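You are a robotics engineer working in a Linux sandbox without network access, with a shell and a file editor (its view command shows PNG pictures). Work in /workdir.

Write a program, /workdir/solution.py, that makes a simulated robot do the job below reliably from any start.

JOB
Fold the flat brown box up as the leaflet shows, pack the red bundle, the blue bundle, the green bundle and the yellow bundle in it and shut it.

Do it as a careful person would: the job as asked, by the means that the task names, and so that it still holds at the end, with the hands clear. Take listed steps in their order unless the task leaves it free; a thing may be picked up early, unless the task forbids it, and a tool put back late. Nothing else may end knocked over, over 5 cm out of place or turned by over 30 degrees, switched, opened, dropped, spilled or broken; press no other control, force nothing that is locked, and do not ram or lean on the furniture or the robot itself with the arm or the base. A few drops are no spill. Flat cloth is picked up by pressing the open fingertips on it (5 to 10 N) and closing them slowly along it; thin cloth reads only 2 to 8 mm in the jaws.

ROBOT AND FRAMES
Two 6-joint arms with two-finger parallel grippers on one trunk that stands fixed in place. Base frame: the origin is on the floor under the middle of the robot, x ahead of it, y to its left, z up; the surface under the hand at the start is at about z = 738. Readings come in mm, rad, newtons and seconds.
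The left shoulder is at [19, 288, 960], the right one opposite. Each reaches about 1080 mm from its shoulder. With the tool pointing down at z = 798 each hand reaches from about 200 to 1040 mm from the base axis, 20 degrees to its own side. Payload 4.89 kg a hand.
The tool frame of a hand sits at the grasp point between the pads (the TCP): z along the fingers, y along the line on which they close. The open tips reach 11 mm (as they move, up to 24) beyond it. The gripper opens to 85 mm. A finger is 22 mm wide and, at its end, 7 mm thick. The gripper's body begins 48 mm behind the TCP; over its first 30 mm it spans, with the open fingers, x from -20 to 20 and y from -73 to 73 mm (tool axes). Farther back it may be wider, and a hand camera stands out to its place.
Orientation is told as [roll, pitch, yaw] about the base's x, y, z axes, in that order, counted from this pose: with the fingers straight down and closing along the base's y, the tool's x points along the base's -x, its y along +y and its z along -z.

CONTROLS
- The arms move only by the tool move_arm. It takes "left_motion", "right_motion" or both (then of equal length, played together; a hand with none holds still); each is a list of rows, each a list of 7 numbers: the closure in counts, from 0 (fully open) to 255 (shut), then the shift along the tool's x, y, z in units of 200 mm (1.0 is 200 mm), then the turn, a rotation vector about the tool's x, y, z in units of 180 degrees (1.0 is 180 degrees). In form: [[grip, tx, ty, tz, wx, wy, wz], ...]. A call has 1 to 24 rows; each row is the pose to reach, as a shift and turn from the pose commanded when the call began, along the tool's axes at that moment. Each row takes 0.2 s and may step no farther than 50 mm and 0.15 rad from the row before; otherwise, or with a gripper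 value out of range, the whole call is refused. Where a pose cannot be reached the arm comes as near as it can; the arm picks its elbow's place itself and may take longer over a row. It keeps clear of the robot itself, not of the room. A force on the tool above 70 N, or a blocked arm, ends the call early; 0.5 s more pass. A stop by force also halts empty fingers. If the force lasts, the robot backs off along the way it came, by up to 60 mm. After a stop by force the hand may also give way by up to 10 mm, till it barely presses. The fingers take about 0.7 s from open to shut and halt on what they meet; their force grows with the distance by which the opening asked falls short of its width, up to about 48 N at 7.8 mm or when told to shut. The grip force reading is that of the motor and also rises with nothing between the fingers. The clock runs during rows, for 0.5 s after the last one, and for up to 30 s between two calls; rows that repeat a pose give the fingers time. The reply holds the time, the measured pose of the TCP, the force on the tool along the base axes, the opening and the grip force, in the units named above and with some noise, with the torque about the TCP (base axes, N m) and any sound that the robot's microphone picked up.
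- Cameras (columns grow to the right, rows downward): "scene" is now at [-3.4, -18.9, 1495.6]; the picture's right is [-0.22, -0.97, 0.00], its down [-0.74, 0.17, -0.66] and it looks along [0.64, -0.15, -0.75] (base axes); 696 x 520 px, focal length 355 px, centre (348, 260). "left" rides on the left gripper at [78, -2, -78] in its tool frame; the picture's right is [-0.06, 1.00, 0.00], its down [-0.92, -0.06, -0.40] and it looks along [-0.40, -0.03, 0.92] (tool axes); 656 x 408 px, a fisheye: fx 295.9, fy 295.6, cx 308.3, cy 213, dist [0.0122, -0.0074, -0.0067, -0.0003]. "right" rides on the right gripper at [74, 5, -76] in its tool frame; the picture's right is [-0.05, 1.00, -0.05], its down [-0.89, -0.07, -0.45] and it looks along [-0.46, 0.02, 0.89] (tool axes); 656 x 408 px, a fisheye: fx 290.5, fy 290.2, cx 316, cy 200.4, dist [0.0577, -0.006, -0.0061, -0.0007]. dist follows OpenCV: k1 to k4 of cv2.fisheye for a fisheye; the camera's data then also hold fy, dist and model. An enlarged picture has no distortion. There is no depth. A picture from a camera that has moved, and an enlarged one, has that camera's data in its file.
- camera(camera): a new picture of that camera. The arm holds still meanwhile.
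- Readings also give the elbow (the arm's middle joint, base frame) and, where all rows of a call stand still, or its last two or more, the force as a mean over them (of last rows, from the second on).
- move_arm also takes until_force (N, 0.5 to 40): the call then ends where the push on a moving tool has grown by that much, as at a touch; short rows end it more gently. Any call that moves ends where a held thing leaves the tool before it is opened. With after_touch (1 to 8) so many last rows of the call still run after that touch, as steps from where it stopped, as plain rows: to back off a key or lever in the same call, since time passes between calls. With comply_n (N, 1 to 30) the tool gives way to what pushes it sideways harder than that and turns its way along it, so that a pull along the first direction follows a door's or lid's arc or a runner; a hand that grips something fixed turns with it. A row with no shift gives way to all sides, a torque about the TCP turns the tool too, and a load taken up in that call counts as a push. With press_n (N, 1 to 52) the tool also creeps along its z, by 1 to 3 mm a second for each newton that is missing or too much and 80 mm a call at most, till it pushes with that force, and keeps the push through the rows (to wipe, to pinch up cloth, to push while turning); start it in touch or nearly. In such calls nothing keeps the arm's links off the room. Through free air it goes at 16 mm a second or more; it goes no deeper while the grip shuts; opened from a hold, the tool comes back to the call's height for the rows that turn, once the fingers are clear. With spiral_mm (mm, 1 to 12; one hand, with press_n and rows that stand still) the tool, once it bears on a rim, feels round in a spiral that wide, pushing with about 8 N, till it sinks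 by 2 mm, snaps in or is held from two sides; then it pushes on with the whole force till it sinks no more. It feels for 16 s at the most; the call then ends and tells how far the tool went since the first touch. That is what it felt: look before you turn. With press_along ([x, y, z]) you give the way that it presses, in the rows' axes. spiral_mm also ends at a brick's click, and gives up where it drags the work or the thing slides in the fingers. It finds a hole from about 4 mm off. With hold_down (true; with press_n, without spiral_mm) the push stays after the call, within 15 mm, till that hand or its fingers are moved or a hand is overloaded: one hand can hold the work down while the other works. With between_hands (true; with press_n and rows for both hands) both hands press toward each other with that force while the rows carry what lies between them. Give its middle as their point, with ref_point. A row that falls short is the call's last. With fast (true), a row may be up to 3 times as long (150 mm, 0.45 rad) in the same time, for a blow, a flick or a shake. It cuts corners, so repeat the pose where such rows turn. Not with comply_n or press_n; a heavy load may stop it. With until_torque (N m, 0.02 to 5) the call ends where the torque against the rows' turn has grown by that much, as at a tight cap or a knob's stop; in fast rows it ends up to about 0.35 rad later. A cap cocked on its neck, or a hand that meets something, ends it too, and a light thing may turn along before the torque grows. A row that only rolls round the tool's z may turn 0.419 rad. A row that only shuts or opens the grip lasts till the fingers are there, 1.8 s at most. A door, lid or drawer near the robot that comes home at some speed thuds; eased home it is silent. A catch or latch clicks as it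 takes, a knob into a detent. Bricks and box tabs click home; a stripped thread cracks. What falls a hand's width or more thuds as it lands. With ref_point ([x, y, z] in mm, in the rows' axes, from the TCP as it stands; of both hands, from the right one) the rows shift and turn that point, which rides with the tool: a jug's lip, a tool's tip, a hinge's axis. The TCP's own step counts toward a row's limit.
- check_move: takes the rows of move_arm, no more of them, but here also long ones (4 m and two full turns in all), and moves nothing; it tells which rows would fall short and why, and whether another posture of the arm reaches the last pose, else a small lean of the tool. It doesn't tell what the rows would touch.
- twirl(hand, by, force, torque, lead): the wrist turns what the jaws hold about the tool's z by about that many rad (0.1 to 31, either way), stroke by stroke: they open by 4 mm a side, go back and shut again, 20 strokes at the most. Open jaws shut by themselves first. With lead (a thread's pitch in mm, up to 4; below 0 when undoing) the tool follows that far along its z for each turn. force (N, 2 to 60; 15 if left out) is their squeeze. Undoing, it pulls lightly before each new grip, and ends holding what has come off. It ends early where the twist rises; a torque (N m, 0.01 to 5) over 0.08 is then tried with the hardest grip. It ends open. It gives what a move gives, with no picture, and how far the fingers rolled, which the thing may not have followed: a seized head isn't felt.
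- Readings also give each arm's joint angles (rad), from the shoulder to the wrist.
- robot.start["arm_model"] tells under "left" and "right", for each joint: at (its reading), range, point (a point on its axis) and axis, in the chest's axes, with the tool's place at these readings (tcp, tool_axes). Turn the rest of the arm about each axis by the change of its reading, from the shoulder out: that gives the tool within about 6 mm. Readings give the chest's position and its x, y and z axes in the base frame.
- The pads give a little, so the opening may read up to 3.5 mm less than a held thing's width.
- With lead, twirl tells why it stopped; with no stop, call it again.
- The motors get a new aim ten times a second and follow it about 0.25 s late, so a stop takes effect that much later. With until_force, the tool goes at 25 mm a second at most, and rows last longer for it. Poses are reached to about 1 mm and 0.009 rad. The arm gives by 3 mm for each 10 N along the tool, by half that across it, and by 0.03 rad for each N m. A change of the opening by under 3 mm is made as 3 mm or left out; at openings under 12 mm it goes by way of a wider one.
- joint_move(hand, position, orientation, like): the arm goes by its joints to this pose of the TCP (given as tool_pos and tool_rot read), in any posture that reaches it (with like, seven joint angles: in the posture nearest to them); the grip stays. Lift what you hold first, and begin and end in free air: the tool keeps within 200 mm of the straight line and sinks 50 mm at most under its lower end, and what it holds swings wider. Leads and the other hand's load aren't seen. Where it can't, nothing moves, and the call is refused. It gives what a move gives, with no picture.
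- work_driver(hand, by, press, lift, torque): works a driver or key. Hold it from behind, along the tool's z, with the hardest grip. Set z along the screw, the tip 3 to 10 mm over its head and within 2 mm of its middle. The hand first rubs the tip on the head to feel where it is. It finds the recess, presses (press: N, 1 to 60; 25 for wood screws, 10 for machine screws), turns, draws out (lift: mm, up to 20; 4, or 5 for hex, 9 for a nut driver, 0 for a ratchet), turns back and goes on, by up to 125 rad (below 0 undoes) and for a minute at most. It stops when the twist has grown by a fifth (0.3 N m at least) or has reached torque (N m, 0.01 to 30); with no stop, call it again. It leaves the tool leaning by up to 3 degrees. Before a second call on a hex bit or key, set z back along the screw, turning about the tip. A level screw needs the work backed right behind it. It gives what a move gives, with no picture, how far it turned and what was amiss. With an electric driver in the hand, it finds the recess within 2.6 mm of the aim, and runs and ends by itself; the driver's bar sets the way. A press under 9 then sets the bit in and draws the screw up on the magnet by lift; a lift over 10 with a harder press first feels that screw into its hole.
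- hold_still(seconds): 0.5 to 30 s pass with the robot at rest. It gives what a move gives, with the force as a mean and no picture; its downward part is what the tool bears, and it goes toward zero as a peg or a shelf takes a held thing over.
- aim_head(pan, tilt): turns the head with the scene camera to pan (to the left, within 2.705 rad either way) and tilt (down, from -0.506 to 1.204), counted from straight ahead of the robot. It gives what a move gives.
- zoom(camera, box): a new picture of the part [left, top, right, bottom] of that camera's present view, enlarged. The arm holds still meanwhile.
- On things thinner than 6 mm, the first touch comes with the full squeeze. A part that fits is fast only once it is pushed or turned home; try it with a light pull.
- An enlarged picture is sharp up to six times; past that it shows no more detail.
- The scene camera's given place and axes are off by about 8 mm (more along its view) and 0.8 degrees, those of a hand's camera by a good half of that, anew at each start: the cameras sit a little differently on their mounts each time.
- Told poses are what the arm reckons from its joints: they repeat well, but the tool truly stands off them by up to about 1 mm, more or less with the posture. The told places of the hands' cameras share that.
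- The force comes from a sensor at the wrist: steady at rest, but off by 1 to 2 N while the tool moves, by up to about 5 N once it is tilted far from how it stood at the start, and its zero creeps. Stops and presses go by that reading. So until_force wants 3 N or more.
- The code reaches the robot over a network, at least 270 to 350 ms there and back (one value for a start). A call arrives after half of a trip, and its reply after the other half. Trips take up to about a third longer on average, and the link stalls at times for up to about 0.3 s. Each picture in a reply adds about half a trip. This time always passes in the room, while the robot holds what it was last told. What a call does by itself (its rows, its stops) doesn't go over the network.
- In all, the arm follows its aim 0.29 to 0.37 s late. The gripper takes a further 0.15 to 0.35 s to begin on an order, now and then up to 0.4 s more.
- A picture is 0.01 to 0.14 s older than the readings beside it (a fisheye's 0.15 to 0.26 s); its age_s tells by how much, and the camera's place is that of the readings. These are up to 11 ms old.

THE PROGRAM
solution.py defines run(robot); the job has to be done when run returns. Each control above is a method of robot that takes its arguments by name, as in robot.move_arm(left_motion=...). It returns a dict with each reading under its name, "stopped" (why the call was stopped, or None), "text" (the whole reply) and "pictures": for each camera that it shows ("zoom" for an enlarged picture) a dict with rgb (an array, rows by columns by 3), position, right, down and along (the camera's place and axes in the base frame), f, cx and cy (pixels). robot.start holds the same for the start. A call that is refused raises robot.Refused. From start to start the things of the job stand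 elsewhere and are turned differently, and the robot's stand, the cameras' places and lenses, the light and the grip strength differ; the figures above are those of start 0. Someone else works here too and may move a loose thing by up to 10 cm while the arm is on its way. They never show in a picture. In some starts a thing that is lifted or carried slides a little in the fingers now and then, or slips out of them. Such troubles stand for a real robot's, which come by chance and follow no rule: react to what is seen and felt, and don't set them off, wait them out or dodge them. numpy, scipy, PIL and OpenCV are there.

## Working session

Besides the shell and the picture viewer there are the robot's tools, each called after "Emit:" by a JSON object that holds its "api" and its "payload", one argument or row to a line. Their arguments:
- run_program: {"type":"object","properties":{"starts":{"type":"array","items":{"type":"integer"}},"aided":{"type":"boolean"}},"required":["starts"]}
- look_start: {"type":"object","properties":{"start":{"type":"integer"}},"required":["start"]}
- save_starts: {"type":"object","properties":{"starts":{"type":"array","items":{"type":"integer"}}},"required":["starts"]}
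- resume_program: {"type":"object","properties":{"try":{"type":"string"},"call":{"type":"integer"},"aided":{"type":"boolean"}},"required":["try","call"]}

Start 0 reads:
time_s: 0.0
left_tool_pos: [583.8, 117.6, 986.2]
left_tool_rot: [0.0, 0.0, 0.0]
left_force: [0.0, 0.0, 0.0]
left_ft_torque: [0.0, 0.0, 0.0]
left_gripper_width: 85.3
left_grasp_force: 0.1
left_joint angles: [0.3, 0.293, 0.0, 1.639, 1.932, 1.571, 0.3]
left_elbow: [175.9, 377.0, 1367.0]
right_tool_pos: [497.0, -351.4, 1067.2]
right_tool_rot: [0.0, 0.0, 0.0]
right_force: [0.0, 0.0, 0.0]
right_ft_torque: [0.0, 0.0, 0.0]
right_gripper_width: 85.3
right_grasp_force: 0.1
right_joint angles: [-0.152, -0.152, 0.0, 1.904, 1.752, 1.571, -0.152]
right_elbow: [-2.0, -403.0, 1380.0]
chest position: [-0.0, -0.0, 959.9]
chest axes: [[1.0, 0.0, 0.0], [0.0, 1.0, 0.0], [0.0, 0.0, 1.0]]
head pan, tilt: [-0.225, 0.855]
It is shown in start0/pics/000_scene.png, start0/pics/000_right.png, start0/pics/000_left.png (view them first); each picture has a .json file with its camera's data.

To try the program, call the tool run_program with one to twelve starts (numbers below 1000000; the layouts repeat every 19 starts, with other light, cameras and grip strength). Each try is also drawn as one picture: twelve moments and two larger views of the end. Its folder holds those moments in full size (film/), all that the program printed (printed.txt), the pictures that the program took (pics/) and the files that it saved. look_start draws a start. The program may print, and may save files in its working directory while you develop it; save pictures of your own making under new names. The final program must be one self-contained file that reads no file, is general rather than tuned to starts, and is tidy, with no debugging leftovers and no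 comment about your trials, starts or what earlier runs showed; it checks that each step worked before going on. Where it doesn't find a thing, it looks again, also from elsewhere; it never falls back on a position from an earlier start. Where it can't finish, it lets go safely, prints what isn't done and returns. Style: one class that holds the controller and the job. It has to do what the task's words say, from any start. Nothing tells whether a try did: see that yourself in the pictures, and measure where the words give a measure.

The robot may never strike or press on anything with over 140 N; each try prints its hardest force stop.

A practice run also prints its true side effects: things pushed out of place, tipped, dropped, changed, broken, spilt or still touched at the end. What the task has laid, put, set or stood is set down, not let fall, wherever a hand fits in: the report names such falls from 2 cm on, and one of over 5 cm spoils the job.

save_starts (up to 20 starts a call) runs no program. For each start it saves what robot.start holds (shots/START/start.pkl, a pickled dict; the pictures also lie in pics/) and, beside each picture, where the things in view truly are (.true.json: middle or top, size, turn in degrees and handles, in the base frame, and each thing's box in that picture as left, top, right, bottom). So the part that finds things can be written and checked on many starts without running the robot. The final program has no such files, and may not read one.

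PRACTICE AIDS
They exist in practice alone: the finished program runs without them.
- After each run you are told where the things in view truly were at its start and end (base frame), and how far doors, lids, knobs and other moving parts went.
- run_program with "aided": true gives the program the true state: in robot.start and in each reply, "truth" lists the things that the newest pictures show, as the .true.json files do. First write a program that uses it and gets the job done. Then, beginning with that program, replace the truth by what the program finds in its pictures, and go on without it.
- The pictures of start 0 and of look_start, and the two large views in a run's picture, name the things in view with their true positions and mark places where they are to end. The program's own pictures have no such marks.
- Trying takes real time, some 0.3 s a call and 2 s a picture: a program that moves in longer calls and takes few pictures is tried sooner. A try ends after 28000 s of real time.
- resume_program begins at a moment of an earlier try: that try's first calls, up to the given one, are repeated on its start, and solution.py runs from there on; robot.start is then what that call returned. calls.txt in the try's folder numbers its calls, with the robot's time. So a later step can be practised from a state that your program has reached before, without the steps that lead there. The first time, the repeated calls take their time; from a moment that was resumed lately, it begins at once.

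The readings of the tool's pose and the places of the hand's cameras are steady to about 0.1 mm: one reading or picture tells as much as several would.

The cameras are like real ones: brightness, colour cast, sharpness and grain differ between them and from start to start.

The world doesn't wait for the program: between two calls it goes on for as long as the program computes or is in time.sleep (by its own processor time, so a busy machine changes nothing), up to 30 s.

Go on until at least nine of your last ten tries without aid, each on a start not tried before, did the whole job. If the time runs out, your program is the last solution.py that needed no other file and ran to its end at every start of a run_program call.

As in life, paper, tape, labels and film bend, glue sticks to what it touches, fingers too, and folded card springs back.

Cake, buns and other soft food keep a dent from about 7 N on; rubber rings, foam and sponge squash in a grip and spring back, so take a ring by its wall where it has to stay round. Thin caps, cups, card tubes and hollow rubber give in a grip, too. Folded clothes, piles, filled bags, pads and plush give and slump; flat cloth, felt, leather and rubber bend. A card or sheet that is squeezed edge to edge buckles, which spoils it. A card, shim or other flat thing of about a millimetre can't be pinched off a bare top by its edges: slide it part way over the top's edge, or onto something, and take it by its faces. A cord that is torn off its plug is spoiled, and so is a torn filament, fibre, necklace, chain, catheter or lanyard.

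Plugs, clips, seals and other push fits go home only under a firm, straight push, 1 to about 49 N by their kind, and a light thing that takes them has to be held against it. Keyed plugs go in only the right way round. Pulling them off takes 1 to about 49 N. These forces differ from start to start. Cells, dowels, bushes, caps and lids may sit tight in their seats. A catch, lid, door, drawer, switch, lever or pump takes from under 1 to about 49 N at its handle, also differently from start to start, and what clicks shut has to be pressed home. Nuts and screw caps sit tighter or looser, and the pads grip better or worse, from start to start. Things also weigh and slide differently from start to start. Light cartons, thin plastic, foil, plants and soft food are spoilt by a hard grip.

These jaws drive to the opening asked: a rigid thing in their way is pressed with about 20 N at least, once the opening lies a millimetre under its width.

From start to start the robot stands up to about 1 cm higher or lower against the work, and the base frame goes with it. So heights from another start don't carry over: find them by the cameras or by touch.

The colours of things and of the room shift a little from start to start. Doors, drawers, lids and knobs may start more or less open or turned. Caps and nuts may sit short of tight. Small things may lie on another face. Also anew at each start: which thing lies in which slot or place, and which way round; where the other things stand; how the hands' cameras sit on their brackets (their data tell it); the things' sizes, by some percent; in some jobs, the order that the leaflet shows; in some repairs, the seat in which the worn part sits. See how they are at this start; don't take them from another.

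```bash
cd /workdir; ls -laR . | head -50; cat start0/pics/*.json; nproc; free -g
```

```text
.:
total 16
drwxr-xr-x  4 agent agent 4096 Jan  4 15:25 .
drwxr-xr-x 22 root  root  4096 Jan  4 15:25 ..
drwxr-xr-x  2 agent agent 4096 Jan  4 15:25 pics
drwxr-xr-x  3 agent agent 4096 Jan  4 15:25 start0

./pics:
total 8
drwxr-xr-x 2 agent agent 4096 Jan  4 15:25 .
drwxr-xr-x 4 agent agent 4096 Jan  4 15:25 ..

./start0:
total 12
drwxr-xr-x 3 agent agent 4096 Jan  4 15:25 .
drwxr-xr-x 4 agent agent 4096 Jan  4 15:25 ..
drwxr-xr-x 2 agent agent 4096 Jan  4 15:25 pics

./start0/pics:
total 1188
drwxr-xr-x 2 agent agent   4096 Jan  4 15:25 .
drwxr-xr-x 3 agent agent   4096 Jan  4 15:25 ..
-rw-r--r-- 1 agent agent    276 Jan  1  1970 000_left.json
-rw-r--r-- 1 agent agent 364747 Jan  1  1970 000_left.png
-rw-r--r-- 1 agent agent    274 Jan  1  1970 000_right.json
-rw-r--r-- 1 agent agent 343377 Jan  1  1970 000_right.png
-rw-r--r-- 1 agent agent    195 Jan  1  1970 000_scene.json
-rw-r--r-- 1 agent agent 481455 Jan  1  1970 000_scene.png
{"position": [506.4, 114.3, 1062.9], "right": [0.0649, 0.9979, -0.0052], "down": [0.9165, -0.0577, 0.3958], "along": [0.3947, -0.0305, -0.9183], "f": 295.9, "cx": 308.3, "cy": 213.0, "fy": 295.6, "dist": [0.0122, -0.0074, -0.0067, -0.0003], "model": "fisheye", "age_s": 0.223}{"position": [423.8, -345.4, 1144.1], "right": [0.0487, 0.9976, 0.0484], "down": [0.8888, -0.0654, 0.4535], "along": [0.4556, 0.0209, -0.8899], "f": 290.5, "cx": 316.0, "cy": 200.4, "fy": 290.2, "dist": [0.0577, -0.006, -0.0061, -0.0007], "model": "fisheye", "age_s": 0.214}{"position": [-3.4, -18.9, 1495.6], "right": [-0.223, -0.9748, 0.0], "down": [-0.7358, 0.1683, -0.6559], "along": [0.6394, -0.1463, -0.7548], "f": 354.8, "cx": 348.0, "cy": 260.0, "age_s": 0.033}2
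               total        used        free      shared  buff/cache   available
Mem:               3           0           3           0           0           3
Swap:              0           0           0
```

View /workdir/start0/pics/000_scene.png

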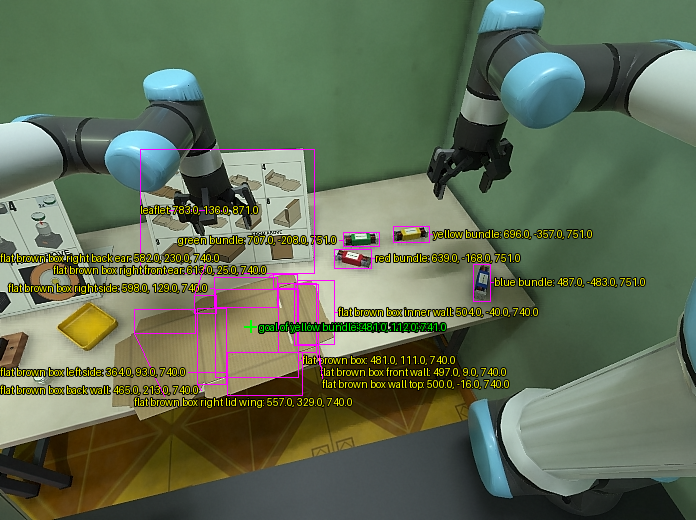

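View /workdir/start0/pics/000_right.png

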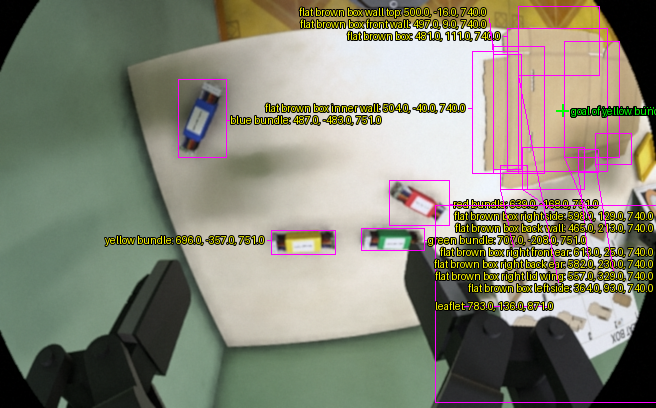

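View /workdir/start0/pics/000_left.png

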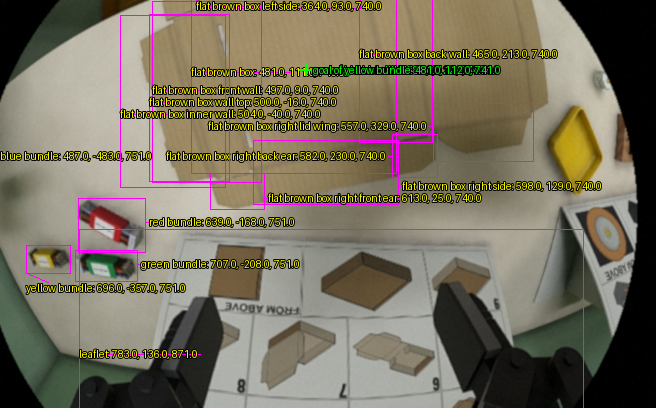

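Emit:
{"api": "save_starts", "payload": {
  "starts": [0,1,2,3,4,5,6,7,8,9,10,11,12,13,14,15,16,17,18]
}}

```text
shots/0: start.pkl, pics/000_scene.true.json, pics/000_right.true.json, pics/000_left.true.json
shots/1: start.pkl, pics/000_scene.true.json, pics/000_right.true.json, pics/000_left.true.json
shots/2: start.pkl, pics/000_scene.true.json, pics/000_right.true.json, pics/000_left.true.json
shots/3: start.pkl, pics/000_scene.true.json, pics/000_right.true.json, pics/000_left.true.json
shots/4: start.pkl, pics/000_scene.true.json, pics/000_right.true.json, pics/000_left.true.json
shots/5: start.pkl, pics/000_scene.true.json, pics/000_right.true.json, pics/000_left.true.json
shots/6: start.pkl, pics/000_scene.true.json, pics/000_right.true.json, pics/000_left.true.json
shots/7: start.pkl, pics/000_scene.true.json, pics/000_right.true.json, pics/000_left.true.json
shots/8: start.pkl, pics/000_scene.true.json, pics/000_right.true.json, pics/000_left.true.json
shots/9: start.pkl, pics/000_scene.true.json, pics/000_right.true.json, pics/000_left.true.json
shots/10: start.pkl, pics/000_scene.true.json, pics/000_right.true.json, pics/000_left.true.json
shots/11: start.pkl, pics/000_scene.true.json, pics/000_right.true.json, pics/000_left.true.json
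shots/12: start.pkl, pics/000_scene.true.json, pics/000_right.true.json, pics/000_left.true.json
shots/13: start.pkl, pics/000_scene.true.json, pics/000_right.true.json, pics/000_left.true.json
shots/14: start.pkl, pics/000_scene.true.json, pics/000_right.true.json, pics/000_left.true.json
shots/15: start.pkl, pics/000_scene.true.json, pics/000_right.true.json, pics/000_left.true.json
shots/16: start.pkl, pics/000_scene.true.json, pics/000_right.true.json, pics/000_left.true.json
shots/17: start.pkl, pics/000_scene.true.json, pics/000_right.true.json, pics/000_left.true.json
shots/18: start.pkl, pics/000_scene.true.json, pics/000_right.true.json, pics/000_left.true.json
```

```bash
cd /workdir; ls shots/0 shots/0/pics; cat shots/0/pics/000_scene.true.json; python3 -c "
import pickle
d=pickle.load(open('shots/0/start.pkl','rb'))
for k,v in d.items():
    if k!='pictures': print(k,v)
print({k:{a:(b if a!='rgb' else b.shape) for a,b in v.items()} for k,v in d['pictures'].items()})
"; python3 -V; pip list 2>/dev/null
```

```text
shots/0:
pics
start.pkl

shots/0/pics:
000_left.json
000_left.png
000_left.true.json
000_right.json
000_right.png
000_right.true.json
000_scene.json
000_scene.png
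000_scene.true.json
{"time_s": 0.0, "things": [{"name": "flat brown box", "centre": [481.0, 111.0, 740.0], "size": [193.0, 163.0, 3.0], "yaw": 9.0, "tilt": 0, "foot_top_z": [738.0, 741.0], "box": [215, 289, 298, 377]}, {"name": "red bundle", "centre": [639.0, -168.0, 751.0], "size": [27.0, 101.0, 26.0], "yaw": -31.0, "tilt": 0, "foot_top_z": [738.0, 764.0], "box": [334, 249, 371, 268]}, {"name": "flat brown box inside", "top": [481.0, 112.0, 741.0], "size": [166.0, 126.0], "yaw": 9.0}, {"name": "blue bundle", "centre": [487.0, -483.0, 751.0], "size": [27.0, 101.0, 26.0], "yaw": 57.0, "tilt": 0, "foot_top_z": [738.0, 764.0], "box": [473, 264, 490, 301]}, {"name": "green bundle", "centre": [707.0, -208.0, 751.0], "size": [27.0, 101.0, 26.0], "yaw": 173.0, "tilt": 0, "foot_top_z": [738.0, 764.0], "box": [343, 232, 379, 246]}, {"name": "yellow bundle", "centre": [696.0, -357.0, 751.0], "size": [27.0, 101.0, 26.0], "yaw": 179.0, "tilt": 0, "foot_top_z": [738.0, 764.0], "box": [393, 226, 429, 242]}, {"name": "flat brown box right side", "centre": [598.0, 129.0, 740.0], "moves": "turns", "axis": [0.15, -0.99, 0.0], "pivot": [576.0, 125.0, 740.0], "now": 0.0, "shut_open": [90.0, 0.0], "box": [214, 277, 277, 307]}, {"name": "leaflet", "centre": [783.0, 136.0, 871.0], "size": [420.0, 193.0, 265.0], "yaw": -97.0, "tilt": 0, "foot_top_z": [738.0, 1004.0], "box": [140, 149, 314, 273]}, {"name": "flat brown box right front ear", "centre": [613.0, 25.0, 740.0], "handles": [[612.0, 3.0, 740.0]], "moves": "turns", "axis": [-0.99, -0.15, 0.0], "pivot": [610.0, 51.0, 740.0], "now": -0.0, "shut_open": [90.0, 0.0], "box": [273, 274, 297, 288]}, {"name": "flat brown box right back ear", "centre": [582.0, 230.0, 740.0], "handles": [[575.0, 247.0, 740.0]], "moves": "turns", "axis": [0.99, 0.15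, 0.0], "pivot": [586.0, 206.0, 740.0], "now": 0.0, "shut_open": [90.0, 0.0], "box": [194, 295, 216, 313]}, {"name": "flat brown box front wall", "centre": [497.0, 9.0, 740.0], "moves": "turns", "axis": [-0.99, -0.15, 0.0], "pivot": [493.0, 30.0, 740.0], "now": -0.0, "shut_open": [90.0, 0.0], "box": [278, 283, 316, 352]}, {"name": "flat brown box back wall", "centre": [465.0, 213.0, 740.0], "moves": "turns", "axis": [0.99, 0.15, 0.0], "pivot": [468.0, 191.0, 740.0], "now": -0.0, "shut_open": [90.0, 0.0], "box": [197, 308, 226, 384]}, {"name": "flat brown box wall top", "centre": [500.0, -16.0, 740.0], "moves": "turns", "axis": [-0.99, -0.15, 0.0], "pivot": [500.0, -12.0, 740.0], "now": -0.0, "shut_open": [90.0, 0.0], "box": [294, 284, 318, 345]}, {"name": "flat brown box inner wall", "centre": [504.0, -40.0, 740.0], "handles": [[506.0, -53.0, 740.0]], "moves": "turns", "axis": [-0.99, -0.15, 0.0], "pivot": [501.0, -19.0, 740.0], "now": 0.0, "shut_open": [90.0, 0.0], "box": [297, 280, 334, 344]}, {"name": "flat brown box right lid wing", "centre": [557.0, 329.0, 740.0], "handles": [[566.0, 340.0, 740.0]], "moves": "turns", "axis": [0.15, -0.99, 0.0], "pivot": [541.0, 324.0, 740.0], "now": 0.0, "shut_open": [90.0, 0.0], "box": [134, 309, 195, 333]}, {"name": "flat brown box left side", "centre": [364.0, 93.0, 740.0], "moves": "turns", "axis": [-0.15, 0.99, 0.0], "pivot": [385.0, 96.0, 740.0], "now": 0.0, "shut_open": [90.0, 0.0], "box": [227, 352, 302, 395]}]}stopped None
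text time_s: 0.0
left_tool_pos: [583.8, 117.6, 986.2]
left_tool_rot: [0.0, 0.0, 0.0]
left_force: [0.0, 0.0, 0.0]
left_ft_torque: [0.0, 0.0, 0.0]
left_gripper_width: 85.3
left_grasp_force: 0.1
left_joint angles: [0.3, 0.293, 0.0, 1.639, 1.932, 1.571, 0.3]
left_elbow: [175.9, 377.0, 1367.0]
right_tool_pos: [497.0, -351.4, 1067.2]
right_tool_rot: [0.0, 0.0, 0.0]
right_force: [0.0, 0.0, 0.0]
right_ft_torque: [0.0, 0.0, 0.0]
right_gripper_width: 85.3
right_grasp_force: 0.1
right_joint angles: [-0.152, -0.152, 0.0, 1.904, 1.752, 1.571, -0.152]
right_elbow: [-2.0, -403.0, 1380.0]
chest position: [-0.0, -0.0, 959.9]
chest axes: [[1.0, 0.0, 0.0], [0.0, 1.0, 0.0], [0.0, 0.0, 1.0]]
head pan, tilt: [-0.225, 0.855]
time_s 0.0
left_tool_pos [583.8, 117.6, 986.2]
left_tool_rot [0.0, 0.0, 0.0]
left_force [0.0, 0.0, 0.0]
left_ft_torque [0.0, 0.0, 0.0]
left_gripper_width 85.3
left_grasp_force 0.1
left_joint angles [0.3, 0.293, 0.0, 1.639, 1.932, 1.571, 0.3]
left_elbow [175.9, 377.0, 1367.0]
right_tool_pos [497.0, -351.4, 1067.2]
right_tool_rot [0.0, 0.0, 0.0]
right_force [0.0, 0.0, 0.0]
right_ft_torque [0.0, 0.0, 0.0]
right_gripper_width 85.3
right_grasp_force 0.1
right_joint angles [-0.152, -0.152, 0.0, 1.904, 1.752, 1.571, -0.152]
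right_elbow [-2.0, -403.0, 1380.0]
chest position [-0.0, -0.0, 959.9]
chest axes [[1.0, 0.0, 0.0], [0.0, 1.0, 0.0], [0.0, 0.0, 1.0]]
head pan, tilt [-0.225, 0.855]
arm_model {'left': {'at': [0.30002, 0.29391, 0.0, 1.63799, 1.93208, 1.57045, 0.30037], 'range': [[-2.96706, 2.96706], [-1.65806, 1.95477], [0.0, 0.0], [0.03491, 2.86234], [-1.15192, 4.76475], [-2.96706, 2.96706], [-3.05433, 3.05433]], 'point': [[60.0, 420.0, 0.0], [19.2, 288.2, 0.0], [19.2, 288.2, 0.0], [175.6, 376.9, 406.8], [525.9, 268.6, 268.3], [488.4, 147.2, 268.3], [583.9, 117.6, 168.3]], 'axis': [[0.0, 0.0, -1.0], [0.2955, 0.9553, 0.0], [0.0, 0.0, 0.0], [0.2955, 0.9553, 0.0], [-0.2955, -0.9553, 0.0], [0.9553, -0.2955, 0.0001], [0.0, 0.0003, 1.0]], 'slides': [False, False, False, False, False, False, False], 'tcp': [583.9, 117.6, 26.2], 'tool_axes': [[-1.0, -0.0004, 0.0], [-0.0004, 1.0, -0.0003], [0.0, -0.0003, -1.0]]}, 'right': {'at': [-0.15219, -0.15097, 0.0, 1.90346, 1.75231, 1.5708, -0.15202], 'range': [[-2.96706, 2.96706], [-1.65806, 1.95477], [0.0, 0.0], [0.03491, 2.86234], [-1.15192, 4.76475], [-2.96706, 2.96706], [-3.05433, 3.05433]], 'point': [[60.0, -420.0, 0.0], [80.9, -283.6, 0.0], [80.9, -283.6, 0.0], [-2.1, -403.4, 420.2], [378.9, -461.8, 349.3], [398.2, -336.3, 349.3], [497.0, -351.4, 249.3]], 'axis': [[0.0, 0.0, 1.0], [0.1515, 0.9885, 0.0], [0.0, 0.0, 0.0], [0.1515, 0.9885, 0.0], [-0.1515, -0.9885, 0.0], [-0.9885, 0.1515, 0.0002], [-0.0002, 0.0, -1.0]], 'slides': [False, False, False, False, False, False, False], 'tcp': [497.0, -351.4, 107.3], 'tool_axes': [[-1.0, 0.0001, 0.0002], [0.0001, 1.0, 0.0], [-0.0002, 0.0, -1.0]]}}
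{'scene': {'position': array([  -3.4,  -18.9, 1495.6]), 'right': array([-0.223 , -0.9748,  0.    ]), 'down': array([-0.7358,  0.1683, -0.6559]), 'along': array([ 0.6394, -0.1463, -0.7548]), 'f': 354.8, 'cx': 348.0, 'cy': 260.0, 'age_s': 0.033, 'rgb': (520, 696, 3)}, 'right': {'position': array([ 423.8, -345.4, 1144.1]), 'right': array([0.0487, 0.9976, 0.0484]), 'down': array([ 0.8888, -0.0654,  0.4535]), 'along': array([ 0.4556,  0.0209, -0.8899]), 'f': 290.5, 'cx': 316.0, 'cy': 200.4, 'fy': 290.2, 'dist': array([ 0.0577, -0.006 , -0.0061, -0.0007]), 'model': 'fisheye', 'age_s': 0.214, 'rgb': (408, 656, 3)}, 'left': {'position': array([ 506.4,  114.3, 1062.9]), 'right': array([ 0.0649,  0.9979, -0.0052]), 'down': array([ 0.9165, -0.0577,  0.3958]), 'along': array([ 0.3947, -0.0305, -0.9183]), 'f': 295.9, 'cx': 308.3, 'cy': 213.0, 'fy': 295.6, 'dist': array([ 0.0122, -0.0074, -0.0067, -0.0003]), 'model': 'fisheye', 'age_s': 0.223, 'rgb': (408, 656, 3)}}
Python 3.13.15
```

```bash
cd /workdir; mkdir -p tmp; python3 -c "
import cv2,numpy as np
ims=[cv2.imread(f'shots/{i}/pics/000_scene.png') for i in range(19)]
for i,im in enumerate(ims): cv2.putText(im,str(i),(10,30),0,1,(0,0,255),2)
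ims.append(ims[0]*0)
for k in range(3):
    s=ims[k*6:k*6+6] if k<2 else ims[12:18]
    cv2.imwrite(f'tmp/m{k}.png',np.vstack([np.hstack(s[:3]),np.hstack(s[3:6])]))
"
```

```text
(no output)
```

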